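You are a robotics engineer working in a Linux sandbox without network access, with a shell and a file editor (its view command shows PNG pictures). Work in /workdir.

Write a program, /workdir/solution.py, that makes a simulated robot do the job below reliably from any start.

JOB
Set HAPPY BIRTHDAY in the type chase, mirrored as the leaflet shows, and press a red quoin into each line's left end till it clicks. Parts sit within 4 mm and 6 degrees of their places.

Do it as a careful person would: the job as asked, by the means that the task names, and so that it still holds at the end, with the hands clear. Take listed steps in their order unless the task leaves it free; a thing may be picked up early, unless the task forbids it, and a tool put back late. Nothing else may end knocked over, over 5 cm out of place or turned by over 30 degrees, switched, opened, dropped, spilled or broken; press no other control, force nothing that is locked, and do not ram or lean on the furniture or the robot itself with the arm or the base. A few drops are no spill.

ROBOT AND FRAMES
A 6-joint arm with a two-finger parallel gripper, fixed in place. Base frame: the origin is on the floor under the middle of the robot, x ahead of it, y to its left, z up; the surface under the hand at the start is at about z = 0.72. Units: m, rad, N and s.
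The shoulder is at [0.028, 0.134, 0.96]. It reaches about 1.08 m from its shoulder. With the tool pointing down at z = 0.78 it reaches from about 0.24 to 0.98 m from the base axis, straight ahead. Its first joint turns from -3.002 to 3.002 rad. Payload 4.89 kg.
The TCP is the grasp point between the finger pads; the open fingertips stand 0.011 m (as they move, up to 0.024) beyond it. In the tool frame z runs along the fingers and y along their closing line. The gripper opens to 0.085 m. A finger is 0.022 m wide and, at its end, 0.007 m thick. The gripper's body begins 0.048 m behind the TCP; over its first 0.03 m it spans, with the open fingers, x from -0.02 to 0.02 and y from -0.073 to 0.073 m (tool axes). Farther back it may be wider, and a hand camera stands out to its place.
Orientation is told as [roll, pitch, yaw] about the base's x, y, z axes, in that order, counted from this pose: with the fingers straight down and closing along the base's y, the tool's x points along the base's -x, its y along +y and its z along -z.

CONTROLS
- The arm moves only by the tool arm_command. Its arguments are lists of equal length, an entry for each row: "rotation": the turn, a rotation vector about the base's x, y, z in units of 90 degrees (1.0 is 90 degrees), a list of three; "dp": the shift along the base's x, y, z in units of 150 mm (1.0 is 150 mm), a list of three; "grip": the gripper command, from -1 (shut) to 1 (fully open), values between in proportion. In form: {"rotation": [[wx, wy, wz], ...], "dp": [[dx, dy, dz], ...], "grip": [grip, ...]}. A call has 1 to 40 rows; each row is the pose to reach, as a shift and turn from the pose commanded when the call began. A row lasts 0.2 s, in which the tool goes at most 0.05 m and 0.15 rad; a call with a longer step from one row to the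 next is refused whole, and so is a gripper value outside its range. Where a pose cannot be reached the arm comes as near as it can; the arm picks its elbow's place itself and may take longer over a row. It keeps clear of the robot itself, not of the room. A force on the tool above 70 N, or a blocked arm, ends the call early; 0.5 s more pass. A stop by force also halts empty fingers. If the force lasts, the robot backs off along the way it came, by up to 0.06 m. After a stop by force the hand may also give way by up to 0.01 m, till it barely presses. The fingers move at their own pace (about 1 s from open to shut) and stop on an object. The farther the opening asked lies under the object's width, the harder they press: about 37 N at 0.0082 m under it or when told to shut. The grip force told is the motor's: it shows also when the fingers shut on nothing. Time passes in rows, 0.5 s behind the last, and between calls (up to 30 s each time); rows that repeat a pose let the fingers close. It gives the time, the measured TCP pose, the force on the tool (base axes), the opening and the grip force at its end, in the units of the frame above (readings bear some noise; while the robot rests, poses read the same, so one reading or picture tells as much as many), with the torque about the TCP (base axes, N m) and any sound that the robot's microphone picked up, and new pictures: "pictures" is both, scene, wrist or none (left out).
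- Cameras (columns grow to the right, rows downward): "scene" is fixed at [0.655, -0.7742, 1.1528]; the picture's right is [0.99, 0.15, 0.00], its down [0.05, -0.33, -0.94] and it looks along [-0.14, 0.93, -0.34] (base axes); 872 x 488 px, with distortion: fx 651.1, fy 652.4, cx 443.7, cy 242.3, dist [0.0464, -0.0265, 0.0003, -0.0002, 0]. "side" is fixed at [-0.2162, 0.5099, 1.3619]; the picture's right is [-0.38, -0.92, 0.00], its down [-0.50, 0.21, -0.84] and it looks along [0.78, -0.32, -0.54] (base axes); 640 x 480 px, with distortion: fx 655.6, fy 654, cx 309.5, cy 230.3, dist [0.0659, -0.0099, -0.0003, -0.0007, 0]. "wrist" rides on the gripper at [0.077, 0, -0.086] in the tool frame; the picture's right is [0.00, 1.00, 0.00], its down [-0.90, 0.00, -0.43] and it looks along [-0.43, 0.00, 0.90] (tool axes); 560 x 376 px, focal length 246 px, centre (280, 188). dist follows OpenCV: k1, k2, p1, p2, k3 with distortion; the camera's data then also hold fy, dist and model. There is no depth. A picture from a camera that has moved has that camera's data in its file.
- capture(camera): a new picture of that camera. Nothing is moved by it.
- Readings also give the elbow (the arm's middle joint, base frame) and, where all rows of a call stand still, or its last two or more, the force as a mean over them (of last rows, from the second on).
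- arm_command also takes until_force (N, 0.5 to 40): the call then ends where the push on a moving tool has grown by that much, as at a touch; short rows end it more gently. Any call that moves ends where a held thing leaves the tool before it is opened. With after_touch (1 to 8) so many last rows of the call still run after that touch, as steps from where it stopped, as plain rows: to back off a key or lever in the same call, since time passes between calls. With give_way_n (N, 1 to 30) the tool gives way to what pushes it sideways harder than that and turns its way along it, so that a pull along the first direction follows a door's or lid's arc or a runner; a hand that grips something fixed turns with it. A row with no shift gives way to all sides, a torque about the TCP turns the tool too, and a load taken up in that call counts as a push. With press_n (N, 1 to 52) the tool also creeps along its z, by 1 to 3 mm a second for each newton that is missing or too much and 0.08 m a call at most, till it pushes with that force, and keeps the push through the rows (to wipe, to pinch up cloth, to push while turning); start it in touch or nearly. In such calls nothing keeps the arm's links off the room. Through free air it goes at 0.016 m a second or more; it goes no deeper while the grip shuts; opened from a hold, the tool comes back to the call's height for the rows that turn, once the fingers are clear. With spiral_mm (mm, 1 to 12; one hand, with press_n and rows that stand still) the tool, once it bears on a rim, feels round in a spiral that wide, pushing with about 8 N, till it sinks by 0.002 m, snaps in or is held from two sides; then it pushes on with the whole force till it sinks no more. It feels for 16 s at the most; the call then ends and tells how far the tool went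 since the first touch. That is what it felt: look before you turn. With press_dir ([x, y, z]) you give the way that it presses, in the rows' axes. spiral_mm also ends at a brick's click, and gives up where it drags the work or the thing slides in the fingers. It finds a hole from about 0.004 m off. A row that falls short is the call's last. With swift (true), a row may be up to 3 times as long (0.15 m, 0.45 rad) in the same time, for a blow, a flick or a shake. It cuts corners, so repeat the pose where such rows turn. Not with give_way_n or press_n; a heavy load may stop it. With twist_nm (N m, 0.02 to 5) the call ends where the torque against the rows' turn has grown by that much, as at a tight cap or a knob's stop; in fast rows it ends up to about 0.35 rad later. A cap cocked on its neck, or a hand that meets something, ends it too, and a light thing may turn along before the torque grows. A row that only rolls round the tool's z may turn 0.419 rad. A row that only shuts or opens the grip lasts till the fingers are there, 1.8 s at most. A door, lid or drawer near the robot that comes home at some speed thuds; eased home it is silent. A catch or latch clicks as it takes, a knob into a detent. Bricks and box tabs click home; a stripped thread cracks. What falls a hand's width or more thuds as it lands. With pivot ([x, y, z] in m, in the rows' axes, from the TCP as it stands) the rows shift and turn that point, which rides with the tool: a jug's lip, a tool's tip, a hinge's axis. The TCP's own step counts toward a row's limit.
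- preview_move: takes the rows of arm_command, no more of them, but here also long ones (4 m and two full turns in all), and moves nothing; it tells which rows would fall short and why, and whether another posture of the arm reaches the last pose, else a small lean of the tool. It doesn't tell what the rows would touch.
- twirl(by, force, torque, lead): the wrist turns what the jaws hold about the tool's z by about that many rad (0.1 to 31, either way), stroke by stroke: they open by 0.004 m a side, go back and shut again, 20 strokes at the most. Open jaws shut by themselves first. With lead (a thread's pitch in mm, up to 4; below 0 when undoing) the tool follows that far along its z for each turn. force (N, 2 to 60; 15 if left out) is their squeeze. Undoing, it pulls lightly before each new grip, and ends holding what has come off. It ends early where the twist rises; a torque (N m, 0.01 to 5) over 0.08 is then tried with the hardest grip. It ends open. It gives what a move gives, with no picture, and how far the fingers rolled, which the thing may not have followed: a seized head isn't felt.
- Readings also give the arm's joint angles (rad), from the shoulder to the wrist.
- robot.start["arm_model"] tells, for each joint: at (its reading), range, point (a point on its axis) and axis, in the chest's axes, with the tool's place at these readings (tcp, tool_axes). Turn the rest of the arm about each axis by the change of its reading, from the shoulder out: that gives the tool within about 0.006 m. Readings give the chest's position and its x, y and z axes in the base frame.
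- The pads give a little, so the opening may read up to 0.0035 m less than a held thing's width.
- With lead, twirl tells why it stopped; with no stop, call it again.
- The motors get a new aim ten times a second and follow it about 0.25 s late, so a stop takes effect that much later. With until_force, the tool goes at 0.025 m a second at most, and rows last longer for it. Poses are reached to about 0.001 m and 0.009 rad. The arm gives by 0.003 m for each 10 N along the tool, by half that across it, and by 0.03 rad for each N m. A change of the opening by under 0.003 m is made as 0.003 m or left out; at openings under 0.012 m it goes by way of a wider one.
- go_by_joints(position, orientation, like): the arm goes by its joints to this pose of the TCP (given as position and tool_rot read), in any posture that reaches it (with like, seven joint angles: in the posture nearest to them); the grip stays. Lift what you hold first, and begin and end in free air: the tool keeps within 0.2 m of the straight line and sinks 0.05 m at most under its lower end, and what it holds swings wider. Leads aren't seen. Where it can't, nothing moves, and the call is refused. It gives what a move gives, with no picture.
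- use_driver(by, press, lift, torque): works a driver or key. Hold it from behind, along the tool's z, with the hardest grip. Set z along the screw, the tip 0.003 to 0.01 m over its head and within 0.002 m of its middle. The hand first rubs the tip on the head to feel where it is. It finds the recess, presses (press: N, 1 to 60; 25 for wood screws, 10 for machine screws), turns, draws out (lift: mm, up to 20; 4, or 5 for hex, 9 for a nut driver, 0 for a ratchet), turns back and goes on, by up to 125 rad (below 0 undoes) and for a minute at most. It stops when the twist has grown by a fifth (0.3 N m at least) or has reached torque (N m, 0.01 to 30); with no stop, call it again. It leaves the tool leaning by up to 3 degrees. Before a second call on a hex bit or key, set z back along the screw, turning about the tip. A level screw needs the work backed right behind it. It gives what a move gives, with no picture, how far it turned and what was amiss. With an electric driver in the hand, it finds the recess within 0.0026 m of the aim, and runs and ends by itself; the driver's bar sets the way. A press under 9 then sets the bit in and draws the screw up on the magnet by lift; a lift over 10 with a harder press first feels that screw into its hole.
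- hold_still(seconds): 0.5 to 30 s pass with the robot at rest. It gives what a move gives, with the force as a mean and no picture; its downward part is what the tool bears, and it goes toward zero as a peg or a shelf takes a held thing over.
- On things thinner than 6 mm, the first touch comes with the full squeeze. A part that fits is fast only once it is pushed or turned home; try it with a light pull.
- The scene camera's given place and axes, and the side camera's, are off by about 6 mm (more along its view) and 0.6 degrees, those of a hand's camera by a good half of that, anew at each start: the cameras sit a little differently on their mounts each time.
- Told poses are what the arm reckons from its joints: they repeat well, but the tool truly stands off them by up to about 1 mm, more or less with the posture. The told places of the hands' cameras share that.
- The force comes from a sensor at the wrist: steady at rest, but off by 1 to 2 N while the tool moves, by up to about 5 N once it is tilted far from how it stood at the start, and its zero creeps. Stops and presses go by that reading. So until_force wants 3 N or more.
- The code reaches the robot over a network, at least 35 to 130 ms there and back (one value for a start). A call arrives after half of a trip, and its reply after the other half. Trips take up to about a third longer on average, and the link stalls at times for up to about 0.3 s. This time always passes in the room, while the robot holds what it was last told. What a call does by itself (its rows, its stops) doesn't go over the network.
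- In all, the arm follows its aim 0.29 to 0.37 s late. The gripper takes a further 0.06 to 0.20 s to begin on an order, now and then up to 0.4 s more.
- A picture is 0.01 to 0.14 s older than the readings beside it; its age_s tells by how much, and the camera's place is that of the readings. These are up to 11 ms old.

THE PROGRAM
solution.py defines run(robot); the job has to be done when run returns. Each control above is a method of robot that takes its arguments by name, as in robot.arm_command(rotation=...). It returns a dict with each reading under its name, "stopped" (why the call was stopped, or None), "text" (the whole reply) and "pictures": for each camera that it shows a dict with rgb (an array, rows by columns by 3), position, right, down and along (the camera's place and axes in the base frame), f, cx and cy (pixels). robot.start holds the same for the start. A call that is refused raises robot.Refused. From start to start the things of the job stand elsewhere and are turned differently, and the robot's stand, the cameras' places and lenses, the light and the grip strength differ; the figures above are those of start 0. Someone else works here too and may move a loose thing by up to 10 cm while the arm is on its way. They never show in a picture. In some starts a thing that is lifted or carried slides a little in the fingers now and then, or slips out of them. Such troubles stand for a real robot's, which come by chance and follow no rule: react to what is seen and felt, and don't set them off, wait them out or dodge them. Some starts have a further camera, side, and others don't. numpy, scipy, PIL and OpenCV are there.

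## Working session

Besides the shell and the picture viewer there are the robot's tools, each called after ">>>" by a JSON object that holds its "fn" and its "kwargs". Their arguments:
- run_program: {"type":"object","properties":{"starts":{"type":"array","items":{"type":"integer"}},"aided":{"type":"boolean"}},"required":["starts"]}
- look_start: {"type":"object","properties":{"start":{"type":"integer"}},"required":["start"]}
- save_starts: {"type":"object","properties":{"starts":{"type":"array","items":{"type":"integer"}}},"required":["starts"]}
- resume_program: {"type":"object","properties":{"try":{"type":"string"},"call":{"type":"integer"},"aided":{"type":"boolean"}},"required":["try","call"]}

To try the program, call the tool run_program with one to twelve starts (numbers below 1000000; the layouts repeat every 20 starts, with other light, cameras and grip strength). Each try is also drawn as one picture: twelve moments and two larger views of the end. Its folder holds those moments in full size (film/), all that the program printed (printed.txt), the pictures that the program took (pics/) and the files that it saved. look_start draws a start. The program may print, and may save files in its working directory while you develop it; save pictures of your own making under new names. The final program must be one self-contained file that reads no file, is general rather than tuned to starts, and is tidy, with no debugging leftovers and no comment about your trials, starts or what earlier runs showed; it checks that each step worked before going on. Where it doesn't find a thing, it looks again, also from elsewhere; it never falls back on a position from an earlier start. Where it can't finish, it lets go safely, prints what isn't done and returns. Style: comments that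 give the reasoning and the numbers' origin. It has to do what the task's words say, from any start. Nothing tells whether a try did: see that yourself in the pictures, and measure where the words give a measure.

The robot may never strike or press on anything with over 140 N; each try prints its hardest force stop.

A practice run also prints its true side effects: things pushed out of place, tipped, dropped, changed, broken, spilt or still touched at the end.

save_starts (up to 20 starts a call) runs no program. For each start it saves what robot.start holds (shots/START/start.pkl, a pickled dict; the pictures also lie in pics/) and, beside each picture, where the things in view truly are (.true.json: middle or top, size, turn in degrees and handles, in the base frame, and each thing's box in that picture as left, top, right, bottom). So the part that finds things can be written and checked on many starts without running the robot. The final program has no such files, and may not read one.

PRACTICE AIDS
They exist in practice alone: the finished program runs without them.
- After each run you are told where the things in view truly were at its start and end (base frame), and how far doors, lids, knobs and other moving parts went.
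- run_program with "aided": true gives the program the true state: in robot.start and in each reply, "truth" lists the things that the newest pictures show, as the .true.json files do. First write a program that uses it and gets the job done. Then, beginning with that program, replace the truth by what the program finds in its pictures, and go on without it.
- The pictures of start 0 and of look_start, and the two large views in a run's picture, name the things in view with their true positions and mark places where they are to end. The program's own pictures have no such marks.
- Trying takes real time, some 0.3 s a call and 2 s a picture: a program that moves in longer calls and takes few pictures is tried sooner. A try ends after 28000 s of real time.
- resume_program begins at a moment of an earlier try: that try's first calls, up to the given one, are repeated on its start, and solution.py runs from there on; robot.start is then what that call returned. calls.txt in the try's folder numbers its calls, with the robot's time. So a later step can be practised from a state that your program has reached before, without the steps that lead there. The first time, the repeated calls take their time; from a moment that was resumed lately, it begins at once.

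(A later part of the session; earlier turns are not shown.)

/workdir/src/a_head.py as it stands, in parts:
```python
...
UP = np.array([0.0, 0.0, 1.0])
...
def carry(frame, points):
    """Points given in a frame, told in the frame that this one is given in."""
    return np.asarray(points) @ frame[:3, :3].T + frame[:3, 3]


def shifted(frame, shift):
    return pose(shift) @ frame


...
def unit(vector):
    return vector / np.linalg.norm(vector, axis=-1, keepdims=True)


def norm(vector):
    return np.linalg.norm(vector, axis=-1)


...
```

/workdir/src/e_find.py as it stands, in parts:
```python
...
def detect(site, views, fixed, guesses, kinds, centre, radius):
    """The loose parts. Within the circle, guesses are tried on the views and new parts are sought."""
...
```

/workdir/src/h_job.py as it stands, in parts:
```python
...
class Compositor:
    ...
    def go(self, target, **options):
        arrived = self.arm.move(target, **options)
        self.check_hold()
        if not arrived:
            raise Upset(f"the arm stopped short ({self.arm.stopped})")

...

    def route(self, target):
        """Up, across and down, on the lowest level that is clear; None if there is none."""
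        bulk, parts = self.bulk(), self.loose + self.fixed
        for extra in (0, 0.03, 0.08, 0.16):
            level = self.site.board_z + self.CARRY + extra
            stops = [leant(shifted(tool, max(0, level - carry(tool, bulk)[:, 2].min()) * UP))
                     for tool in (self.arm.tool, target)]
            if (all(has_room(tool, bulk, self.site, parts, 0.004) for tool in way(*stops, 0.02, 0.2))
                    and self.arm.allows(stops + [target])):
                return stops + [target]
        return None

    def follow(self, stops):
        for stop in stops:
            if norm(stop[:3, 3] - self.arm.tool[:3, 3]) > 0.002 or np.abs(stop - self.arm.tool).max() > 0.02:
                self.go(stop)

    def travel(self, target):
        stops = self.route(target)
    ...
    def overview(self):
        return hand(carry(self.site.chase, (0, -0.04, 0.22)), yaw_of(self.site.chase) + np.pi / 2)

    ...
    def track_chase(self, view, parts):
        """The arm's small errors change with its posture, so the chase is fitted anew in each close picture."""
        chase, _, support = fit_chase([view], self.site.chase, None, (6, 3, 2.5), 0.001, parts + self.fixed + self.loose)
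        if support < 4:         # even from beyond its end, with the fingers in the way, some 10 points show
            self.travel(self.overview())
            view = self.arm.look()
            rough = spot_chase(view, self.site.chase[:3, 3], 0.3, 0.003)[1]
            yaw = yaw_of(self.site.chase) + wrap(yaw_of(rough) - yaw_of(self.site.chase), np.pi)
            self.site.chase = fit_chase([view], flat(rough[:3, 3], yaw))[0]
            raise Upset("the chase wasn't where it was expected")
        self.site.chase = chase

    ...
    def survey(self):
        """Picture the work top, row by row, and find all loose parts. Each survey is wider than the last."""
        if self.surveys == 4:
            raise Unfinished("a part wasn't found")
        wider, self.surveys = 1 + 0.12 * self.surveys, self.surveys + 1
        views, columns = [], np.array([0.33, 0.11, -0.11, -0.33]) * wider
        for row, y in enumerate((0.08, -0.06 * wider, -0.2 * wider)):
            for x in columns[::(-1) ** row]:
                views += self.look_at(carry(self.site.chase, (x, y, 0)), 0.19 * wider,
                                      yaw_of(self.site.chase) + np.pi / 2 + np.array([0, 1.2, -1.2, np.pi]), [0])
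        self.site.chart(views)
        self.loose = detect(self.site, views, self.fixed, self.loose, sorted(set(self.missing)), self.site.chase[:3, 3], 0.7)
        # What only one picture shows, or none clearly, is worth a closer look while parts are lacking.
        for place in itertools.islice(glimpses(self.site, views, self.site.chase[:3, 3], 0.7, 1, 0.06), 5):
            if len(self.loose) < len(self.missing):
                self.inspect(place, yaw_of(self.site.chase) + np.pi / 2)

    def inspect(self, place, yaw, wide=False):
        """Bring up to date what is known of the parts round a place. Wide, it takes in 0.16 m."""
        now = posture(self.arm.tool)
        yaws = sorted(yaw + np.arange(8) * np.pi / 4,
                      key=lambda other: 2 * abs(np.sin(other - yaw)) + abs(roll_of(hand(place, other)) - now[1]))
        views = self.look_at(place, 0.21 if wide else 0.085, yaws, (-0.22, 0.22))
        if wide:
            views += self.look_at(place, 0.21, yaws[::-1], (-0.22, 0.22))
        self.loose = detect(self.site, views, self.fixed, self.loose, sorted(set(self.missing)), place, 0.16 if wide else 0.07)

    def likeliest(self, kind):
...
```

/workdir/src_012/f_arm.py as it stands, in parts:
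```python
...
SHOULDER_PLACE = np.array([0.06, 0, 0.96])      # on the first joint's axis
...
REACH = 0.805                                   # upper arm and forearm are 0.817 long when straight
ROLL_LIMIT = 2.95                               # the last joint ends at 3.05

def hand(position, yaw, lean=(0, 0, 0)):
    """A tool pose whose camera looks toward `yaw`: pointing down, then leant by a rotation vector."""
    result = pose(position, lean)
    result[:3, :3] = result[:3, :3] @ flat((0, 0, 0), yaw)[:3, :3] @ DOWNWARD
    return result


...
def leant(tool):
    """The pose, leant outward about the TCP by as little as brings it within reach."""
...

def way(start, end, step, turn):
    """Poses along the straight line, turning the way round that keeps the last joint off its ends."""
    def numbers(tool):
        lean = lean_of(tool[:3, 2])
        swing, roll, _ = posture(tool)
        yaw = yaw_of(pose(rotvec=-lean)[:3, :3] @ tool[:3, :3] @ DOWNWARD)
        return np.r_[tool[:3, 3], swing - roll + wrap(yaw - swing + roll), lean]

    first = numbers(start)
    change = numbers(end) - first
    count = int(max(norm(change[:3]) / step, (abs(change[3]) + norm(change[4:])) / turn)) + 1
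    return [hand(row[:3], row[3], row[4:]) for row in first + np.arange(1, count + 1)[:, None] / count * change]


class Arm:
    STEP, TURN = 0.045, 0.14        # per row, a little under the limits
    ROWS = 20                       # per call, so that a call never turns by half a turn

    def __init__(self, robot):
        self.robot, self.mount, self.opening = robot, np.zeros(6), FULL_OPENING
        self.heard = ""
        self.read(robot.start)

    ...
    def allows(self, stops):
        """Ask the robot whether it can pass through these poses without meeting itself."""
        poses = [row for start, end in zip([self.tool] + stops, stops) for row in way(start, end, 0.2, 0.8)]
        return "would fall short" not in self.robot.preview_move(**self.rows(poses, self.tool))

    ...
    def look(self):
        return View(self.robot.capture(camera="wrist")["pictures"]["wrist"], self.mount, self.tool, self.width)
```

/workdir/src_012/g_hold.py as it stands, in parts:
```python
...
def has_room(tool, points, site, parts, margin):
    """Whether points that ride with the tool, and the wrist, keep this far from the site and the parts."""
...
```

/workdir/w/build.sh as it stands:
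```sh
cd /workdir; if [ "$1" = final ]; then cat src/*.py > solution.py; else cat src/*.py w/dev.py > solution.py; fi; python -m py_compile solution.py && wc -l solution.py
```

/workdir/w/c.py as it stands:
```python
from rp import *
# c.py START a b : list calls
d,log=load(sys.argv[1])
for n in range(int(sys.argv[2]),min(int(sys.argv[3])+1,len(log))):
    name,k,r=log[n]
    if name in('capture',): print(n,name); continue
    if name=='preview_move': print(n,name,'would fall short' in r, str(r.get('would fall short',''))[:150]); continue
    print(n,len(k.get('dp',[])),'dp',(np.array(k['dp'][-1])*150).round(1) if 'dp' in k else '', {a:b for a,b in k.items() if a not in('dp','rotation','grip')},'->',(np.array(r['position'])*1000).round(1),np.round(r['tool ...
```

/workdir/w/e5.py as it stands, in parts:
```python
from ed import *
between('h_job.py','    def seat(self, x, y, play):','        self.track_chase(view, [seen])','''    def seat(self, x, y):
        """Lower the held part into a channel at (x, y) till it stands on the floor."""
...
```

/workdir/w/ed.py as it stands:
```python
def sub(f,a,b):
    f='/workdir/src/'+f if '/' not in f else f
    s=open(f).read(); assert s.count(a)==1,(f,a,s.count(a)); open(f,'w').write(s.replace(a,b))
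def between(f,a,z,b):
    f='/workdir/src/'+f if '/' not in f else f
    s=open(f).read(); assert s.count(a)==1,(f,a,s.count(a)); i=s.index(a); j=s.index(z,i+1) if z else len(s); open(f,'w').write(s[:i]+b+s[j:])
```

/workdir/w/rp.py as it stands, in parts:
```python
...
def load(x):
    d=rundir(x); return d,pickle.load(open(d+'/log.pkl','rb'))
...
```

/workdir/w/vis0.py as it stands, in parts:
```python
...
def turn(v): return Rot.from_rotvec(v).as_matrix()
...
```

```bash
cd /workdir/w; python c.py 240 56 76 | cut -c1-260; python - <<'E'
from rp import *
d,log=load('240')
print(log[67][2]['text'][:600]); print(log[69][2]['text']); print(np.round(log[69][1]['dp'],2),np.round(log[69][1]['rotation'],2))
E
```

```text
56 preview_move True row 3, 4 (row 3: the arm would meet the robot's body; short by 0.026 m and 0.0 rad; no clear posture reaches the last pose from here; it does with the
57 preview_move True row 3, 4 (row 3: the arm would meet the robot's body; short by 0.027 m and 0.0 rad; no clear posture reaches the last pose from here; it does with the
58 preview_move True row 3, 4 (row 3: the arm would meet the robot's body; short by 0.029 m and 0.157 rad; no clear posture reaches the last pose from here; it does with t
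59 preview_move True row 3, 4 (row 3: the arm would meet the robot's body; short by 0.029 m and 0.157 rad; no clear posture reaches the last pose from here; it does with t
60 preview_move True row 3, 4 (row 3: the arm would meet the robot's body; short by 0.029 m and 0.157 rad; no clear posture reaches the last pose from here; it does with t
61 preview_move True row 3, 4 (row 3: the arm would meet the robot's body; short by 0.031 m and 0.175 rad; no clear posture reaches the last pose from here; it does with t
62 preview_move True row 3, 4 (row 3: the arm would meet the robot's body; short by 0.023 m and 0.122 rad; no clear posture reaches the last pose from here; it does with t
63 preview_move True row 3, 4 (row 3: the arm would meet the robot's body; short by 0.023 m and 0.122 rad; no clear posture reaches the last pose from here; it does with t
64 preview_move True row 3, 4 (row 3: the arm would meet the robot's body; short by 0.023 m and 0.122 rad; no clear posture reaches the last pose from here; it does with t
65 preview_move True row 3, 4 (row 3: the arm would meet the robot's body; short by 0.024 m and 0.122 rad; no clear posture reaches the last pose from here; it does with t
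66 preview_move False 
67 7 dp [-215.4   95.5   -0.4] {} -> [127.1 194.4 933.9] [-0.    0.    0.79] F [0.2 0.3 0.7] w85.1 t51  
68 capture
69 preview_move True row 2, 3, 4 (row 2: the arm would meet the robot's body; short by 0.164 m and 0.471 rad; another posture of the arm reaches the last pose)
70 preview_move True row 2, 3, 4 (row 2: the arm would meet the robot's body; short by 0.164 m and 0.471 rad; another posture of the arm reaches the last pose)
71 preview_move True row 2, 3, 4 (row 2: the arm would meet the robot's body; short by 0.159 m and 0.471 rad; another posture of the arm reaches the last pose)
72 preview_move True row 2, 3, 4 (row 2: the arm would meet the robot's body; short by 0.154 m and 0.471 rad; another posture of the arm reaches the last pose)
73 preview_move True row 2, 3, 4 (row 2: the arm would meet the robot's body; short by 0.183 m and 0.087 rad; another posture of the arm reaches the last pose)
74 preview_move True row 2, 3, 4 (row 2: the arm would meet the robot's body; short by 0.183 m and 0.087 rad; another posture of the arm reaches the last pose)
75 preview_move True row 2, 3, 4 (row 2: the arm would meet the robot's body; short by 0.177 m and 0.087 rad; another posture of the arm reaches the last pose)
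76 preview_move True row 2, 3, 4 (row 2: the arm would meet the robot's body; short by 0.172 m and 0.087 rad; another posture of the arm reaches the last pose)
clock: 50.9
position: [0.1271, 0.1944, 0.9339]
tool_rot: [-0.004, 0.002, 0.787]
wrist_force: [0.2, 0.3, 0.7]
torque: [-0.02, 0.03, 0.0]
width: 0.0851
grasp_force: 0.0
joint angles: [0.534, -0.895, 0.0, 2.594, 1.696, 1.574, -0.251]
elbow: [-0.2289, -0.1629, 1.226]
joints allow a turn about the tool's z of: [1.222, -0.698]
chest position: [-0.0001, -0.0001, 0.96]
chest axes: [[1.0, 0.0001, 0.0], [-0.0001, 1.0, 0.0], [0.0, 0.0, 1.0]]
would fall short: row 2, 3, 4 (row 2: the arm would meet the robot's body; short by 0.164 m and 0.471 rad; another posture of the arm reaches the last pose)
[[ 0.    0.    0.  ]
 [ 0.95  0.51 -0.37]
 [ 1.9   1.03 -0.74]
 [ 1.9   1.03 -0.74]] [[-0.   -0.   -0.  ]
 [ 0.   -0.   -0.31]
 [ 0.   -0.   -0.62]
 [ 0.   -0.   -0.62]]
```

```bash
cd /workdir/w; cat > e6.py <<'E'
from ed import *
between('h_job.py','    def route(self, target):','    def follow(','''    def route(self, target):
        """Up, across and down, on the lowest level that is clear; None if there is none.

        Near its own body the arm can hardly turn the hand. So it only goes where it can leave again
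        straight outward, and it comes and goes that way where the direct one is barred.
        """
        bulk, parts = self.bulk(), self.loose + self.fixed
        for extra in (0, 0.03, 0.08, 0.16):
            level = self.site.board_z + self.CARRY + extra
            first, last = (leant(shifted(tool, max(0, level - carry(tool, bulk)[:, 2].min()) * UP))
                           for tool in (self.arm.tool, target))
            for stops in ([first, last], [first, outward(first), outward(last), last]):
                if (all(has_room(tool, bulk, self.site, parts, 0.004) for tool in ways(stops, 0.02, 0.2))
                        and self.arm.allows(stops + [target, last, outward(last)])):
                    return stops + [target]
        return None

''')
sub('f_arm.py','''def way(start''','''def outward(tool):
    """The pose, moved straight away from the first joint's axis till the hand has room to turn."""
    away = (tool[:3, 3] - SHOULDER_PLACE) * (1, 1, 0)
    return shifted(tool, unit(away) * max(0, ROOMY_RADIUS - norm(away)))


def way(start''')
sub('f_arm.py','''class Arm:''','''def ways(stops, step, turn):
    return [tool for start, end in zip(stops, stops[1:]) for tool in way(start, end, step, turn)]


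class Arm:''')
sub('f_arm.py','''        poses = [row for start, end in zip([self.tool] + stops, stops) for row in way(start, end, 0.2, 0.8)]
''','''        poses = ways([self.tool] + stops, 0.2, 0.8)
''')
sub('f_arm.py','ROLL_LIMIT =','ROOMY_RADIUS = 0.45                             # from here outward, previews find the hand free to turn\nROLL_LIMIT =')
sub('h_job.py','''        self.loose = detect(self.site, views, self.fixed, self.loose, sorted(set(self.missing)), place, 0.16 if wide else 0.07)
''','''        if views:
            self.loose = detect(self.site, views, self.fixed, self.loose, sorted(set(self.missing)), place, 0.16 if wide else 0.07)
''')
E
python e6.py; grep -n "def travel" -A12 ../src/h_job.py; python c.py 254 385 470 | grep -v preview_move | cut -c1-170 | head -30;  grep -n "pick (True, 'I" ../runs/013_start254/dbg.txt
```

```text
84:    def travel(self, target):
85-        stops = self.route(target)
86-        if stops is None:       # from high over the chase the way to most places is free
87-            self.go(leant(shifted(self.arm.tool, max(0, self.site.board_z + 0.15 - self.arm.tool[2, 3]) * UP)))
88-            self.go(self.overview())
89-            stops = self.route(target)
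90-        if stops is None:
91-            raise Upset("no clear way was found")
92-        self.follow(stops)
93-
94-    def overview(self):
95-        return hand(carry(self.site.chase, (0, -0.04, 0.22)), yaw_of(self.site.chase) + np.pi / 2)
96-
129:564 486s pick (True, 'I[87, 245, 730] yaw30 tilt0*', [0.0, 3.6, 32.1], 13.3)
133:584 510s pick (True, 'I[142, 442, 739] yaw30 tilt0', [-6.0, 0.0, 35.1], 35.9)
```

```bash
cd /workdir/w; cat > e7.py <<'E'
from ed import *
sub('h_job.py','''            self.go(leant(shifted(self.arm.tool, max(0, self.site.board_z + 0.15 - self.arm.tool[2, 3]) * UP)))
            self.go(self.overview())
''','''            high = leant(shifted(self.arm.tool, max(0, self.site.board_z + 0.15 - self.arm.tool[2, 3]) * UP))
            self.follow([high, outward(high), self.overview()])
''')
sub('h_job.py','''        views, columns = [], np.array''','''        self.travel(self.overview())
        views, columns = [self.arm.look()], np.array''')
E
python e7.py; sh build.sh; grep -n "def survey" -A18 ../src/h_job.py; cat ../runs/013_start243/printed.txt; ls ../runs/013_start243/film
```

```text
1662 solution.py
173:    def survey(self):
174-        """Picture the work top, row by row, and find all loose parts. Each survey is wider than the last."""
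175-        if self.surveys == 4:
176-            raise Unfinished("a part wasn't found")
177-        wider, self.surveys = 1 + 0.12 * self.surveys, self.surveys + 1
178-        self.travel(self.overview())
179-        views, columns = [self.arm.look()], np.array([0.33, 0.11, -0.11, -0.33]) * wider
180-        for row, y in enumerate((0.08, -0.06 * wider, -0.2 * wider)):
181-            for x in columns[::(-1) ** row]:
182-                views += self.look_at(carry(self.site.chase, (x, y, 0)), 0.19 * wider,
183-                                      yaw_of(self.site.chase) + np.pi / 2 + np.array([0, 1.2, -1.2, np.pi]), [0])
184-        self.site.chart(views)
185-        self.loose = detect(self.site, views, self.fixed, self.loose, sorted(set(self.missing)), self.site.chase[:3, 3], 0.7)
186-        # What only one picture shows, or none clearly, is worth a closer look while parts are lacking.
187-        for place in itertools.islice(glimpses(self.site, views, self.site.chase[:3, 3], 0.7, 1, 0.06), 5):
188-            if len(self.loose) < len(self.missing):
189-                self.inspect(place, yaw_of(self.site.chase) + np.pi / 2)
190-
191-    def inspect(self, place, yaw, wide=False):
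515 620s PRINT HAPPY BIRTHDAY is set and both quoins have clicked.
00_0s.png
01_24s.png
02_47s.png
03_99s.png
04_126s.png
05_158s.png
06_216s.png
07_268s.png
08_333s.png
09_414s.png
10_514s.png
11_623s.png
```

View /workdir/runs/013_start254/film.png

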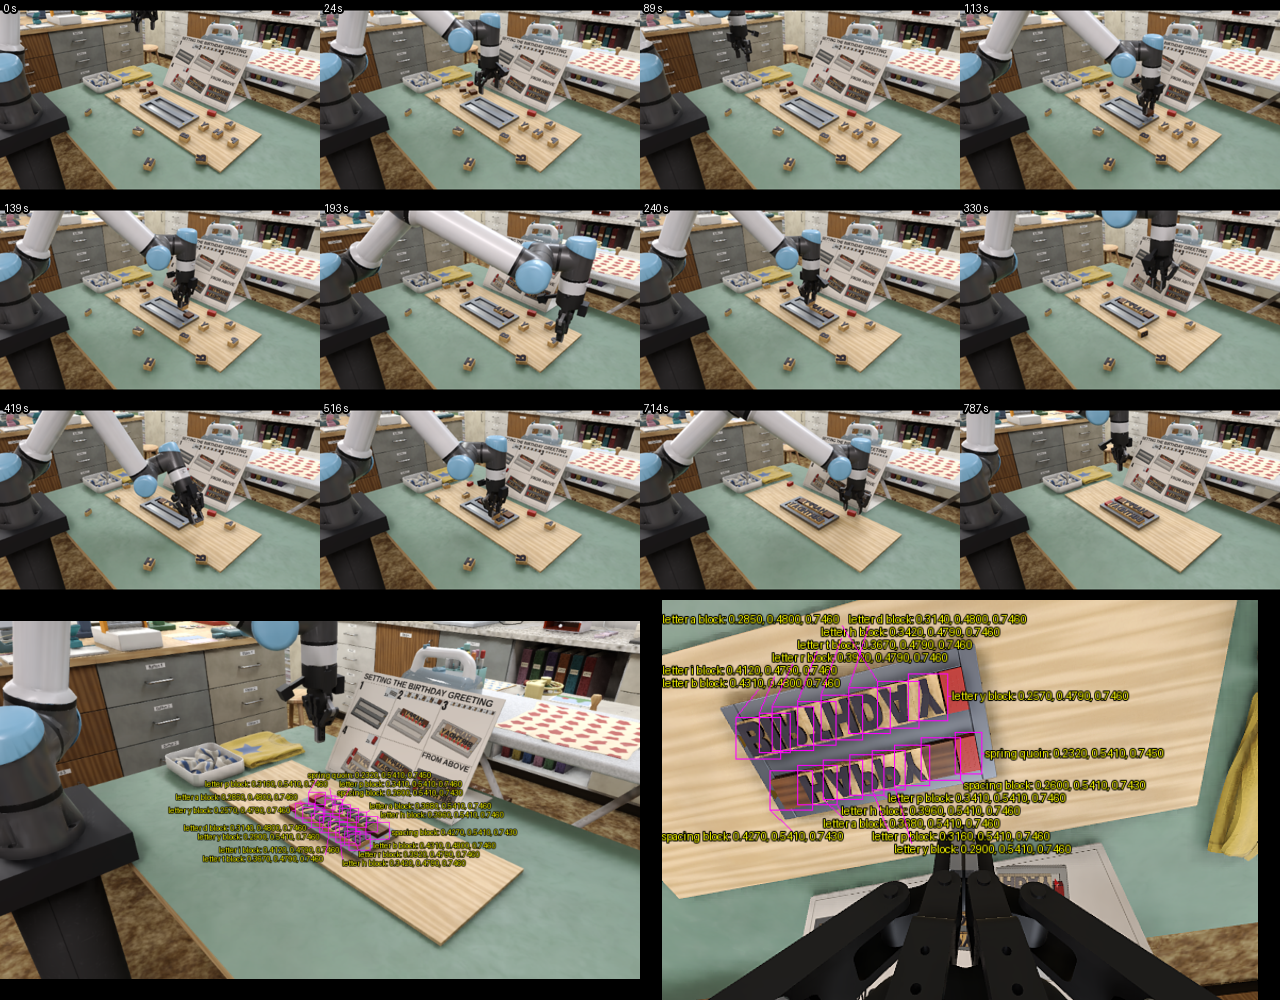

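View /workdir/w/leaf.png

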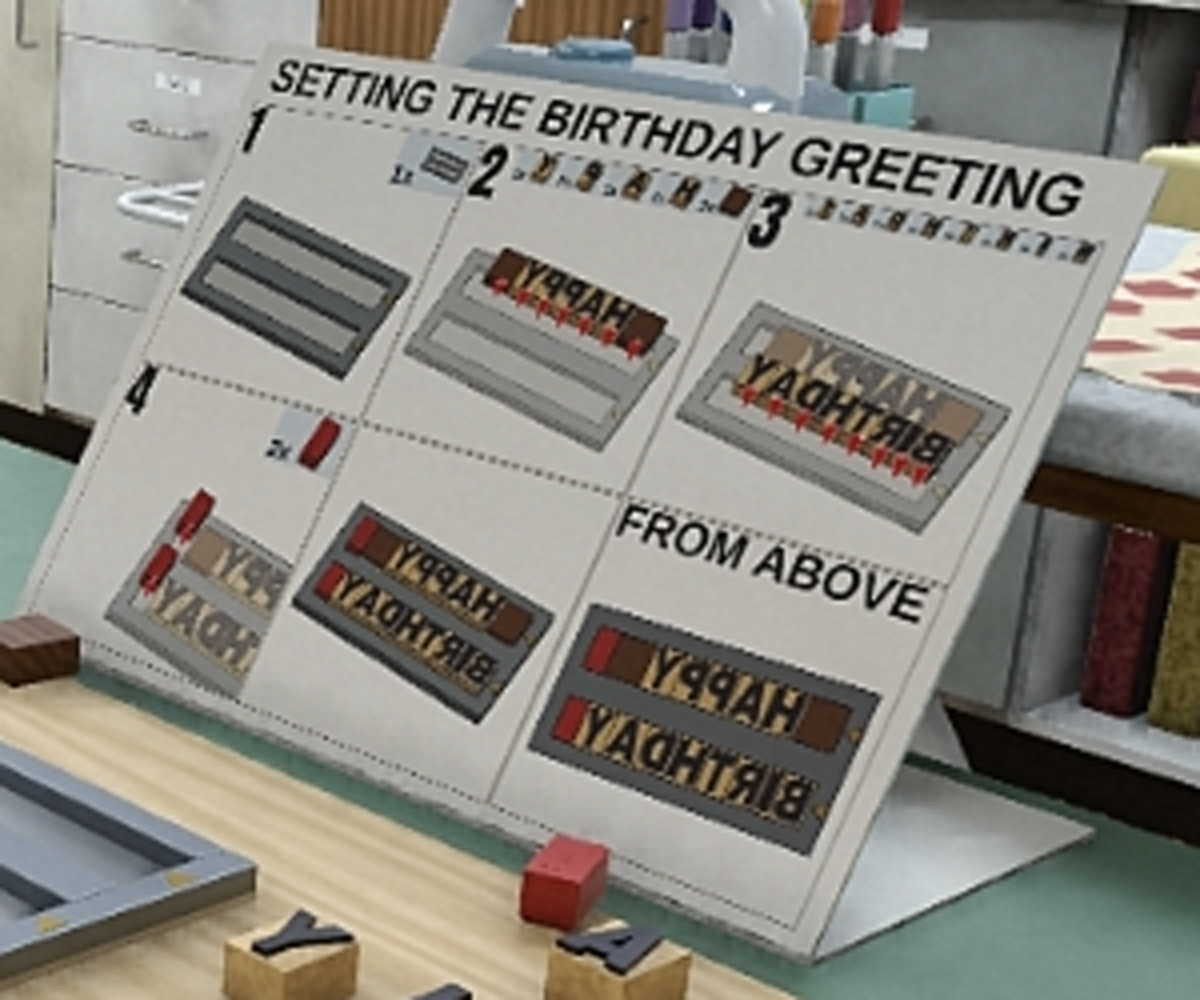

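>>> {"fn": "run_program", "kwargs": {"starts": [260,261,264,266,268,269,270,271,274,275]}}

```text
start 260: the program ran to its end; ended at 759 s after 601 calls; force stops 0; side effects: none; picture: runs/014_start260/film.png
truly, at the start (base frame, m): spacing block middle [0.388, 0.391, 0.738], turned -23.0 degrees; letter h block middle [0.752, -0.002, 0.741], turned -45.0 degrees; letter a block middle [0.412, 0.291, 0.741], turned 130.0 degrees; letter p block middle [0.798, -0.049, 0.741], turned -45.0 degrees; letter p block middle [0.5, 0.457, 0.739], turned -57.0 degrees; letter y block middle [0.705, 0.045, 0.741], turned -45.0 degrees; spacing block middle [0.597, 0.337, 0.738], turned -52.0 degrees; letter b block middle [0.579, -0.169, 0.732], turned 27.0 degrees; letter i block middle [0.28, 0.29, 0.741], turned -25.0 degrees; letter r block middle [0.534, -0.075, 0.732], turned -169.0 degrees; letter t block middle [0.436, 0.506, 0.741], turned -18.0 degrees; letter h block middle [0.681, -0.095, 0.741], turned 140.0 degrees; letter d block middle [0.337, 0.426, 0.741], turned -9.0 degrees; letter a block middle [0.812, 0.058, 0.741], turned -45.0 degrees; letter y block middle [0.349, 0.339, 0.741], turned 106.0 degrees; spring quoin middle [0.803, 0.127, 0.739], turned -24.0 degrees
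truly, at the end (base frame, m): spacing block middle [0.649, 0.116, 0.743], turned -45.0 degrees; letter h block middle [0.627, 0.138, 0.746], turned -45.0 degrees; letter a block middle [0.607, 0.158, 0.746], turned -45.0 degrees; letter p block middle [0.57, 0.194, 0.746], turned -45.0 degrees; letter p block middle [0.588, 0.177, 0.746], turned -45.0 degrees; letter y block middle [0.552, 0.213, 0.746], turned -45.0 degrees; spacing block middle [0.531, 0.234, 0.743], turned -45.0 degrees; letter b block middle [0.608, 0.07, 0.746], turned -45.0 degrees; letter i block middle [0.594, 0.083, 0.746], turned -45.0 degrees; letter r block middle [0.581, 0.097, 0.746], turned -45.0 degrees; letter t block middle [0.563, 0.115, 0.746], turned -45.0 degrees; letter h block middle [0.545, 0.133, 0.746], turned 135.0 degrees; letter d block middle [0.525, 0.152, 0.746], turned -45.0 degrees; letter a block middle [0.505, 0.173, 0.746], turned -45.0 degrees; letter y block middle [0.485, 0.193, 0.746], turned -45.0 degrees; spring quoin middle [0.467, 0.211, 0.745], turned -45.0 degrees
109 130s PRINT spacer: the part has slid in the fingers
279 366s PRINT spacer: moving it to a free spot first
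600 756s PRINT HAPPY BIRTHDAY is set and both quoins have clicked.

start 261: the program ran to its end; ended at 869 s after 753 calls; force stops 0; side effects: none; picture: runs/014_start261/film.png
truly, at the start (base frame, m): spacing block middle [0.167, 0.657, 0.738], turned 121.0 degrees; letter h block middle [0.683, 0.63, 0.741], turned 0.0 degrees; letter a block middle [0.442, 0.454, 0.732], turned -128.0 degrees; letter p block middle [0.749, 0.63, 0.741], turned 0.0 degrees; letter p block middle [0.127, 0.747, 0.741], turned 178.0 degrees; letter y block middle [0.617, 0.63, 0.741], turned 0.0 degrees; spacing block middle [0.47, 0.719, 0.738], turned 1.0 degrees; letter b block middle [0.636, 0.349, 0.732], turned -37.0 degrees; letter i block middle [0.144, 0.391, 0.732], turned -53.0 degrees; letter r block middle [0.62, 0.444, 0.732], turned 9.0 degrees; letter t block middle [0.238, 0.645, 0.741], turned -177.0 degrees; letter h block middle [0.579, 0.373, 0.732], turned -150.0 degrees; letter d block middle [0.153, 0.595, 0.741], turned -88.0 degrees; letter a block middle [0.683, 0.715, 0.741], turned 0.0 degrees; letter y block middle [0.134, 0.534, 0.741], turned -74.0 degrees; spring quoin middle [0.628, 0.761, 0.739], turned -178.0 degrees
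truly, at the end (base frame, m): spacing block middle [0.36, 0.641, 0.743], turned 180.0 degrees; letter h block middle [0.496, 0.641, 0.746], turned 0.0 degrees; letter a block middle [0.468, 0.641, 0.746], turned 0.0 degrees; letter p block middle [0.416, 0.641, 0.746], turned 0.0 degrees; letter p block middle [0.441, 0.641, 0.746], turned 0.0 degrees; letter y block middle [0.39, 0.641, 0.746], turned 0.0 degrees; spacing block middle [0.527, 0.641, 0.743], turned 0.0 degrees; letter b block middle [0.531, 0.579, 0.746], turned 0.0 degrees; letter i block middle [0.512, 0.579, 0.746], turned 0.0 degrees; letter r block middle [0.492, 0.58, 0.746], turned 0.0 degrees; letter t block middle [0.467, 0.58, 0.746], turned 0.0 degrees; letter h block middle [0.442, 0.58, 0.746], turned -180.0 degrees; letter d block middle [0.414, 0.58, 0.746], turned 0.0 degrees; letter a block middle [0.385, 0.58, 0.746], turned 0.0 degrees; letter y block middle [0.357, 0.579, 0.746], turned 0.0 degrees; spring quoin middle [0.332, 0.58, 0.745], turned -180.0 degrees
156 205s PRINT P: the part slipped out of the fingers
193 258s PRINT P: the part slipped out of the fingers
212 289s PRINT P: moving it to a free spot first
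264 343s PRINT P: moving it to a free spot first
510 660s PRINT A: moving it to a free spot first
617 786s PRINT quoin: moving it to a free spot first
752 866s PRINT HAPPY BIRTHDAY is set and both quoins have clicked.

start 264: the program ran to its end; ended at 779 s after 584 calls; force stops 0; side effects: none; picture: runs/014_start264/film.png
truly, at the start (base frame, m): spacing block middle [0.181, 0.63, 0.738], turned 0.0 degrees; letter h block middle [0.683, 0.63, 0.741], turned 0.0 degrees; letter a block middle [0.428, 0.409, 0.732], turned 88.0 degrees; letter p block middle [0.749, 0.63, 0.741], turned 0.0 degrees; letter p block middle [0.2, 0.769, 0.741], turned 54.0 degrees; letter y block middle [0.617, 0.63, 0.741], turned 0.0 degrees; spacing block middle [0.231, 0.689, 0.738], turned 13.0 degrees; letter b block middle [0.77, 0.494, 0.741], turned 0.0 degrees; letter i block middle [0.192, 0.571, 0.741], turned 145.0 degrees; letter r block middle [0.644, 0.541, 0.741], turned -114.0 degrees; letter t block middle [0.127, 0.769, 0.741], turned -147.0 degrees; letter h block middle [0.636, 0.469, 0.732], turned -7.0 degrees; letter d block middle [0.081, 0.618, 0.741], turned -77.0 degrees; letter a block middle [0.683, 0.715, 0.741], turned 0.0 degrees; letter y block middle [0.198, 0.383, 0.732], turned 111.0 degrees; spring quoin middle [0.61, 0.695, 0.739], turned -42.0 degrees
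truly, at the end (base frame, m): spacing block middle [0.36, 0.641, 0.743], turned 0.0 degrees; letter h block middle [0.442, 0.579, 0.746], turned 0.0 degrees; letter a block middle [0.468, 0.641, 0.746], turned 0.0 degrees; letter p block middle [0.416, 0.641, 0.746], turned 0.0 degrees; letter p block middle [0.441, 0.641, 0.746], turned 0.0 degrees; letter y block middle [0.39, 0.641, 0.746], turned 0.0 degrees; spacing block middle [0.527, 0.64, 0.743], turned 0.0 degrees; letter b block middle [0.531, 0.579, 0.746], turned 0.0 degrees; letter i block middle [0.512, 0.579, 0.746], turned 180.0 degrees; letter r block middle [0.492, 0.58, 0.746], turned 0.0 degrees; letter t block middle [0.467, 0.579, 0.746], turned 0.0 degrees; letter h block middle [0.496, 0.641, 0.746], turned 0.0 degrees; letter d block middle [0.414, 0.58, 0.746], turned 0.0 degrees; letter a block middle [0.385, 0.579, 0.746], turned 0.0 degrees; letter y block middle [0.357, 0.579, 0.746], turned 0.0 degrees; spring quoin middle [0.332, 0.641, 0.745], turned 0.0 degrees
166 225s PRINT P: moving it to a free spot first
421 552s PRINT A: moving it to a free spot first
530 686s PRINT quoin: not where it was; looking round
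583 775s PRINT HAPPY BIRTHDAY is set and both quoins have clicked.

start 266: the program ran to its end; ended at 663 s after 573 calls; force stops 0; side effects: none; picture: runs/014_start266/film.png
truly, at the start (base frame, m): spacing block middle [0.181, 0.63, 0.738], turned 0.0 degrees; letter h block middle [0.683, 0.63, 0.741], turned 0.0 degrees; letter a block middle [0.262, 0.564, 0.741], turned -121.0 degrees; letter p block middle [0.749, 0.63, 0.741], turned 0.0 degrees; letter p block middle [0.114, 0.594, 0.741], turned 20.0 degrees; letter y block middle [0.617, 0.601, 0.741], turned -21.0 degrees; spacing block middle [0.304, 0.715, 0.738], turned 108.0 degrees; letter b block middle [0.651, 0.378, 0.732], turned -81.0 degrees; letter i block middle [0.164, 0.358, 0.732], turned -54.0 degrees; letter r block middle [0.75, 0.477, 0.737], turned 130.0 degrees; letter t block middle [0.247, 0.63, 0.741], turned 0.0 degrees; letter h block middle [0.587, 0.515, 0.741], turned -89.0 degrees; letter d block middle [0.21, 0.763, 0.741], turned -159.0 degrees; letter a block middle [0.683, 0.715, 0.741], turned 0.0 degrees; letter y block middle [0.12, 0.513, 0.741], turned -43.0 degrees; spring quoin middle [0.539, 0.71, 0.739], turned -162.0 degrees
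truly, at the end (base frame, m): spacing block middle [0.36, 0.641, 0.743], turned 0.0 degrees; letter h block middle [0.442, 0.58, 0.746], turned 0.0 degrees; letter a block middle [0.468, 0.641, 0.746], turned 0.0 degrees; letter p block middle [0.416, 0.641, 0.746], turned 0.0 degrees; letter p block middle [0.441, 0.641, 0.746], turned 0.0 degrees; letter y block middle [0.391, 0.641, 0.746], turned 0.0 degrees; spacing block middle [0.527, 0.641, 0.743], turned 180.0 degrees; letter b block middle [0.531, 0.579, 0.746], turned 0.0 degrees; letter i block middle [0.512, 0.579, 0.746], turned 0.0 degrees; letter r block middle [0.492, 0.58, 0.746], turned 0.0 degrees; letter t block middle [0.468, 0.58, 0.746], turned 0.0 degrees; letter h block middle [0.497, 0.641, 0.746], turned 0.0 degrees; letter d block middle [0.414, 0.58, 0.746], turned 0.0 degrees; letter a block middle [0.386, 0.58, 0.746], turned 0.0 degrees; letter y block middle [0.357, 0.58, 0.746], turned 0.0 degrees; spring quoin middle [0.332, 0.641, 0.745], turned 180.0 degrees
168 212s PRINT P: moving it to a free spot first
430 504s PRINT A: moving it to a free spot first
572 659s PRINT HAPPY BIRTHDAY is set and both quoins have clicked.

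start 268: the program ran to its end; ended at 648 s after 578 calls; force stops 0; side effects: none; picture: runs/014_start268/film.png
truly, at the start (base frame, m): spacing block middle [0.181, 0.53, 0.738], turned 0.0 degrees; letter h block middle [0.683, 0.53, 0.741], turned 0.0 degrees; letter a block middle [0.232, 0.475, 0.741], turned -79.0 degrees; letter p block middle [0.749, 0.53, 0.741], turned 0.0 degrees; letter p block middle [0.139, 0.667, 0.741], turned 128.0 degrees; letter y block middle [0.614, 0.559, 0.741], turned 0.0 degrees; spacing block middle [0.342, 0.652, 0.738], turned -160.0 degrees; letter b block middle [0.654, 0.45, 0.741], turned 24.0 degrees; letter i block middle [0.199, 0.35, 0.732], turned -90.0 degrees; letter r block middle [0.687, 0.329, 0.732], turned -166.0 degrees; letter t block middle [0.241, 0.545, 0.741], turned 121.0 degrees; letter h block middle [0.584, 0.241, 0.732], turned -121.0 degrees; letter d block middle [0.119, 0.508, 0.741], turned -23.0 degrees; letter a block middle [0.683, 0.615, 0.741], turned 0.0 degrees; letter y block middle [0.137, 0.321, 0.732], turned 11.0 degrees; spring quoin middle [0.583, 0.634, 0.739], turned -167.0 degrees
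truly, at the end (base frame, m): spacing block middle [0.36, 0.54, 0.743], turned 0.0 degrees; letter h block middle [0.497, 0.541, 0.746], turned 0.0 degrees; letter a block middle [0.468, 0.541, 0.746], turned 0.0 degrees; letter p block middle [0.441, 0.541, 0.746], turned 0.0 degrees; letter p block middle [0.416, 0.541, 0.746], turned 0.0 degrees; letter y block middle [0.391, 0.54, 0.746], turned 0.0 degrees; spacing block middle [0.527, 0.541, 0.743], turned 180.0 degrees; letter b block middle [0.531, 0.479, 0.746], turned 0.0 degrees; letter i block middle [0.512, 0.48, 0.746], turned 180.0 degrees; letter r block middle [0.492, 0.479, 0.746], turned 0.0 degrees; letter t block middle [0.468, 0.479, 0.746], turned 0.0 degrees; letter h block middle [0.442, 0.48, 0.746], turned 180.0 degrees; letter d block middle [0.414, 0.48, 0.746], turned 0.0 degrees; letter a block middle [0.386, 0.479, 0.746], turned 0.0 degrees; letter y block middle [0.357, 0.48, 0.746], turned 0.0 degrees; spring quoin middle [0.332, 0.541, 0.745], turned -180.0 degrees
577 644s PRINT HAPPY BIRTHDAY is set and both quoins have clicked.

start 269: the program ran to its end; ended at 870 s after 714 calls; force stops 0; side effects: none; picture: runs/014_start269/film.png
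truly, at the start (base frame, m): spacing block middle [0.072, 0.681, 0.735], turned -73.0 degrees; letter h block middle [0.683, 0.53, 0.741], turned 0.0 degrees; letter a block middle [0.257, 0.385, 0.739], turned -58.0 degrees; letter p block middle [0.749, 0.53, 0.741], turned 0.0 degrees; letter p block middle [0.131, 0.538, 0.741], turned 163.0 degrees; letter y block middle [0.603, 0.544, 0.741], turned 179.0 degrees; spacing block middle [0.274, 0.641, 0.738], turned -103.0 degrees; letter b block middle [0.604, 0.3, 0.732], turned -94.0 degrees; letter i block middle [0.057, 0.442, 0.726], turned 5.0 degrees; letter r block middle [0.664, 0.361, 0.732], turned -87.0 degrees; letter t block middle [0.272, 0.552, 0.741], turned 88.0 degrees; letter h block middle [0.591, 0.25, 0.732], turned 83.0 degrees; letter d block middle [0.194, 0.665, 0.741], turned 84.0 degrees; letter a block middle [0.683, 0.615, 0.741], turned 0.0 degrees; letter y block middle [0.1, 0.304, 0.732], turned 65.0 degrees; spring quoin middle [0.617, 0.615, 0.739], turned 0.0 degrees
truly, at the end (base frame, m): spacing block middle [0.36, 0.541, 0.743], turned 0.0 degrees; letter h block middle [0.496, 0.541, 0.746], turned 0.0 degrees; letter a block middle [0.468, 0.541, 0.746], turned 0.0 degrees; letter p block middle [0.416, 0.541, 0.746], turned 0.0 degrees; letter p block middle [0.441, 0.541, 0.746], turned 0.0 degrees; letter y block middle [0.39, 0.54, 0.746], turned 0.0 degrees; spacing block middle [0.527, 0.541, 0.743], turned 0.0 degrees; letter b block middle [0.531, 0.48, 0.746], turned 0.0 degrees; letter i block middle [0.512, 0.48, 0.746], turned 180.0 degrees; letter r block middle [0.492, 0.479, 0.746], turned 0.0 degrees; letter t block middle [0.467, 0.48, 0.746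], turned 0.0 degrees; letter h block middle [0.442, 0.479, 0.746], turned 180.0 degrees; letter d block middle [0.414, 0.48, 0.746], turned 0.0 degrees; letter a block middle [0.385, 0.48, 0.746], turned 0.0 degrees; letter y block middle [0.357, 0.48, 0.746], turned 0.0 degrees; spring quoin middle [0.332, 0.541, 0.745], turned 0.0 degrees
297 318s PRINT spacer: moving it to a free spot first
367 406s PRINT I: moving it to a free spot first
388 441s PRINT I: moving it to a free spot first
443 511s PRINT R: the part slipped out of the fingers
471 545s PRINT A: moving it to a free spot first
713 867s PRINT HAPPY BIRTHDAY is set and both quoins have clicked.

start 270: the program ran to its end; ended at 746 s after 604 calls; force stops 0; side effects: none; picture: runs/014_start270/film.png
truly, at the start (base frame, m): spacing block middle [0.167, 0.672, 0.738], turned -50.0 degrees; letter h block middle [0.583, 0.68, 0.741], turned 0.0 degrees; letter a block middle [0.281, 0.505, 0.732], turned 82.0 degrees; letter p block middle [0.649, 0.68, 0.741], turned 0.0 degrees; letter p block middle [-0.022, 0.758, 0.741], turned -24.0 degrees; letter y block middle [0.517, 0.68, 0.741], turned 0.0 degrees; spacing block middle [0.334, 0.814, 0.738], turned -61.0 degrees; letter b block middle [0.663, 0.587, 0.741], turned 80.0 degrees; letter i block middle [0.042, 0.562, 0.741], turned 155.0 degrees; letter r block middle [0.49, 0.526, 0.737], turned -126.0 degrees; letter t block middle [0.055, 0.826, 0.739], turned 50.0 degrees; letter h block middle [0.613, 0.613, 0.741], turned 168.0 degrees; letter d block middle [0.035, 0.763, 0.741], turned 21.0 degrees; letter a block middle [0.583, 0.765, 0.741], turned 0.0 degrees; letter y block middle [-0.024, 0.56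, 0.741], turned 163.0 degrees; spring quoin middle [0.524, 0.798, 0.739], turned -177.0 degrees
truly, at the end (base frame, m): spacing block middle [0.26, 0.691, 0.743], turned 0.0 degrees; letter h block middle [0.396, 0.691, 0.746], turned 0.0 degrees; letter a block middle [0.368, 0.691, 0.746], turned 0.0 degrees; letter p block middle [0.341, 0.691, 0.746], turned 0.0 degrees; letter p block middle [0.316, 0.691, 0.746], turned 0.0 degrees; letter y block middle [0.29, 0.691, 0.746], turned 0.0 degrees; spacing block middle [0.427, 0.691, 0.743], turned 0.0 degrees; letter b block middle [0.431, 0.629, 0.746], turned 0.0 degrees; letter i block middle [0.412, 0.629, 0.746], turned 180.0 degrees; letter r block middle [0.392, 0.629, 0.746], turned 0.0 degrees; letter t block middle [0.367, 0.629, 0.746], turned 0.0 degrees; letter h block middle [0.341, 0.63, 0.746], turned 180.0 degrees; letter d block middle [0.314, 0.629, 0.746], turned 0.0 degrees; letter a block middle [0.285, 0.63, 0.746], turned 0.0 degrees; letter y block middle [0.257, 0.63, 0.746], turned 0.0 degrees; spring quoin middle [0.231, 0.63, 0.745], turned 180.0 degrees
328 424s PRINT T: moving it to a free spot first
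431 542s PRINT A: moving it to a free spot first
540 674s PRINT quoin: moving it to a free spot first
603 742s PRINT HAPPY BIRTHDAY is set and both quoins have clicked.

start 271: the program ran to its end; ended at 763 s after 619 calls; force stops 0; side effects: none; picture: runs/014_start271/film.png
truly, at the start (base frame, m): spacing block middle [0.392, 0.482, 0.738], turned 146.0 degrees; letter h block middle [0.787, 0.033, 0.741], turned -45.0 degrees; letter a block middle [0.389, 0.185, 0.732], turned -45.0 degrees; letter p block middle [0.834, -0.013, 0.741], turned -45.0 degrees; letter p block middle [0.543, 0.514, 0.732], turned 102.0 degrees; letter y block middle [0.763, 0.114, 0.741], turned 89.0 degrees; spacing block middle [0.725, 0.238, 0.738], turned -130.0 degrees; letter b block middle [0.713, 0.004, 0.741], turned -132.0 degrees; letter i block middle [0.301, 0.407, 0.741], turned 19.0 degrees; letter r block middle [0.563, -0.068, 0.732], turned -175.0 degrees; letter t block middle [0.515, 0.346, 0.741], turned -118.0 degrees; letter h block middle [0.645, -0.076, 0.732], turned 52.0 degrees; letter d block middle [0.336, 0.444, 0.741], turned -69.0 degrees; letter a block middle [0.847, 0.094, 0.741], turned -45.0 degrees; letter y block middle [0.378, 0.344, 0.741], turned -101.0 degrees; spring quoin middle [0.774, 0.182, 0.739], turned -157.0 degrees
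truly, at the end (base frame, m): spacing block middle [0.566, 0.27, 0.743], turned 135.0 degrees; letter h block middle [0.663, 0.173, 0.746], turned -45.0 degrees; letter a block middle [0.642, 0.193, 0.746], turned -45.0 degrees; letter p block middle [0.623, 0.212, 0.746], turned -45.0 degrees; letter p block middle [0.606, 0.23, 0.746], turned -45.0 degrees; letter y block middle [0.587, 0.248, 0.746], turned -45.0 degrees; spacing block middle [0.684, 0.151, 0.743], turned -45.0 degrees; letter b block middle [0.643, 0.105, 0.746], turned -45.0 degrees; letter i block middle [0.63, 0.119, 0.746], turned -45.0 degrees; letter r block middle [0.616, 0.132, 0.746], turned -45.0 degrees; letter t block middle [0.598, 0.15, 0.746], turned -45.0 degrees; letter h block middle [0.58, 0.168, 0.746], turned 135.0 degrees; letter d block middle [0.561, 0.188, 0.746], turned -45.0 degrees; letter a block middle [0.54, 0.208, 0.746], turned -45.0 degrees; letter y block middle [0.52, 0.228, 0.746], turned -45.0 degrees; spring quoin middle [0.546, 0.29, 0.745], turned 135.0 degrees
166 212s PRINT Y: moving it to a free spot first
186 236s PRINT R: moving it to a free spot first
230 266s PRINT P: moving it to a free spot first
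357 436s PRINT I: moving it to a free spot first
618 759s PRINT HAPPY BIRTHDAY is set and both quoins have clicked.

start 274: the program ran to its end; ended at 786 s after 1036 calls; force stops 0; side effects: none; picture: runs/014_start274/film.png
truly, at the start (base frame, m): spacing block middle [0.077, 0.564, 0.738], turned 146.0 degrees; letter h block middle [0.583, 0.53, 0.741], turned 0.0 degrees; letter a block middle [0.352, 0.325, 0.732], turned -76.0 degrees; letter p block middle [0.649, 0.53, 0.741], turned 0.0 degrees; letter p block middle [0.01, 0.578, 0.741], turned -110.0 degrees; letter y block middle [0.517, 0.53, 0.741], turned 0.0 degrees; spacing block middle [0.141, 0.583, 0.738], turned 167.0 degrees; letter b block middle [0.512, 0.421, 0.741], turned -79.0 degrees; letter i block middle [0.087, 0.244, 0.732], turned 31.0 degrees; letter r block middle [0.624, 0.381, 0.738], turned -56.0 degrees; letter t block middle [0.147, 0.53, 0.741], turned 0.0 degrees; letter h block middle [0.518, 0.244, 0.732], turned 27.0 degrees; letter d block middle [-0.014, 0.521, 0.741], turned -4.0 degrees; letter a block middle [0.583, 0.615, 0.741], turned 0.0 degrees; letter y block middle [0.077, 0.4, 0.741], turned -103.0 degrees; spring quoin middle [0.478, 0.637, 0.739], turned -76.0 degrees
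truly, at the end (base frame, m): spacing block middle [0.26, 0.541, 0.743], turned 180.0 degrees; letter h block middle [0.396, 0.541, 0.746], turned 0.0 degrees; letter a block middle [0.368, 0.54, 0.746], turned 0.0 degrees; letter p block middle [0.341, 0.541, 0.746], turned 0.0 degrees; letter p block middle [0.316, 0.541, 0.746], turned 0.0 degrees; letter y block middle [0.29, 0.541, 0.746], turned 0.0 degrees; spacing block middle [0.427, 0.541, 0.743], turned 180.0 degrees; letter b block middle [0.431, 0.479, 0.746], turned 0.0 degrees; letter i block middle [0.412, 0.48, 0.746], turned 0.0 degrees; letter r block middle [0.392, 0.479, 0.746], turned 0.0 degrees; letter t block middle [0.367, 0.479, 0.746], turned 0.0 degrees; letter h block middle [0.341, 0.479, 0.746], turned 0.0 degrees; letter d block middle [0.314, 0.479, 0.746], turned 0.0 degrees; letter a block middle [0.285, 0.479, 0.746], turned 0.0 degrees; letter y block middle [0.257, 0.48, 0.746], turned 0.0 degrees; spring quoin middle [0.231, 0.541, 0.745], turned 0.0 degrees
238 260s PRINT P: the fingers shut to 24 mm instead of 36
445 439s PRINT I: moving it to a free spot first
1035 782s PRINT HAPPY BIRTHDAY is set and both quoins have clicked.

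start 275: the program ran to its end; ended at 720 s after 642 calls; force stops 0; side effects: none; picture: runs/014_start275/film.png
truly, at the start (base frame, m): spacing block middle [0.156, 0.535, 0.738], turned -20.0 degrees; letter h block middle [0.683, 0.53, 0.741], turned 0.0 degrees; letter a block middle [0.25, 0.514, 0.741], turned 129.0 degrees; letter p block middle [0.749, 0.53, 0.741], turned 0.0 degrees; letter p block middle [0.099, 0.649, 0.741], turned -1.0 degrees; letter y block middle [0.603, 0.541, 0.741], turned 81.0 degrees; spacing block middle [0.264, 0.65, 0.738], turned 118.0 degrees; letter b block middle [0.579, 0.364, 0.733], turned -168.0 degrees; letter i block middle [0.166, 0.426, 0.741], turned -55.0 degrees; letter r block middle [0.687, 0.375, 0.736], turned 102.0 degrees; letter t block middle [0.189, 0.678, 0.738], turned -3.0 degrees; letter h block middle [0.745, 0.456, 0.741], turned 118.0 degrees; letter d block middle [0.087, 0.523, 0.741], turned -86.0 degrees; letter a block middle [0.683, 0.615, 0.741], turned 0.0 degrees; letter y block middle [0.174, 0.316, 0.732], turned 128.0 degrees; spring quoin middle [0.556, 0.65, 0.739], turned -107.0 degrees
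truly, at the end (base frame, m): spacing block middle [0.36, 0.541, 0.743], turned 0.0 degrees; letter h block middle [0.496, 0.541, 0.746], turned 0.0 degrees; letter a block middle [0.468, 0.541, 0.746], turned 0.0 degrees; letter p block middle [0.441, 0.541, 0.746], turned 0.0 degrees; letter p block middle [0.416, 0.541, 0.746], turned 0.0 degrees; letter y block middle [0.39, 0.541, 0.746], turned 0.0 degrees; spacing block middle [0.527, 0.541, 0.743], turned 180.0 degrees; letter b block middle [0.531, 0.48, 0.746], turned 0.0 degrees; letter i block middle [0.512, 0.48, 0.746], turned 0.0 degrees; letter r block middle [0.492, 0.48, 0.746], turned 0.0 degrees; letter t block middle [0.467, 0.48, 0.746], turned 0.0 degrees; letter h block middle [0.442, 0.479, 0.746], turned 180.0 degrees; letter d block middle [0.414, 0.48, 0.746], turned 0.0 degrees; letter a block middle [0.385, 0.48, 0.746], turned 0.0 degrees; letter y block middle [0.357, 0.48, 0.746], turned 0.0 degrees; spring quoin middle [0.331, 0.541, 0.745], turned 180.0 degrees
319 327s PRINT B: moving it to a free spot first
587 657s PRINT quoin: the fingers shut to 24 mm instead of 36
641 716s PRINT HAPPY BIRTHDAY is set and both quoins have clicked.
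```

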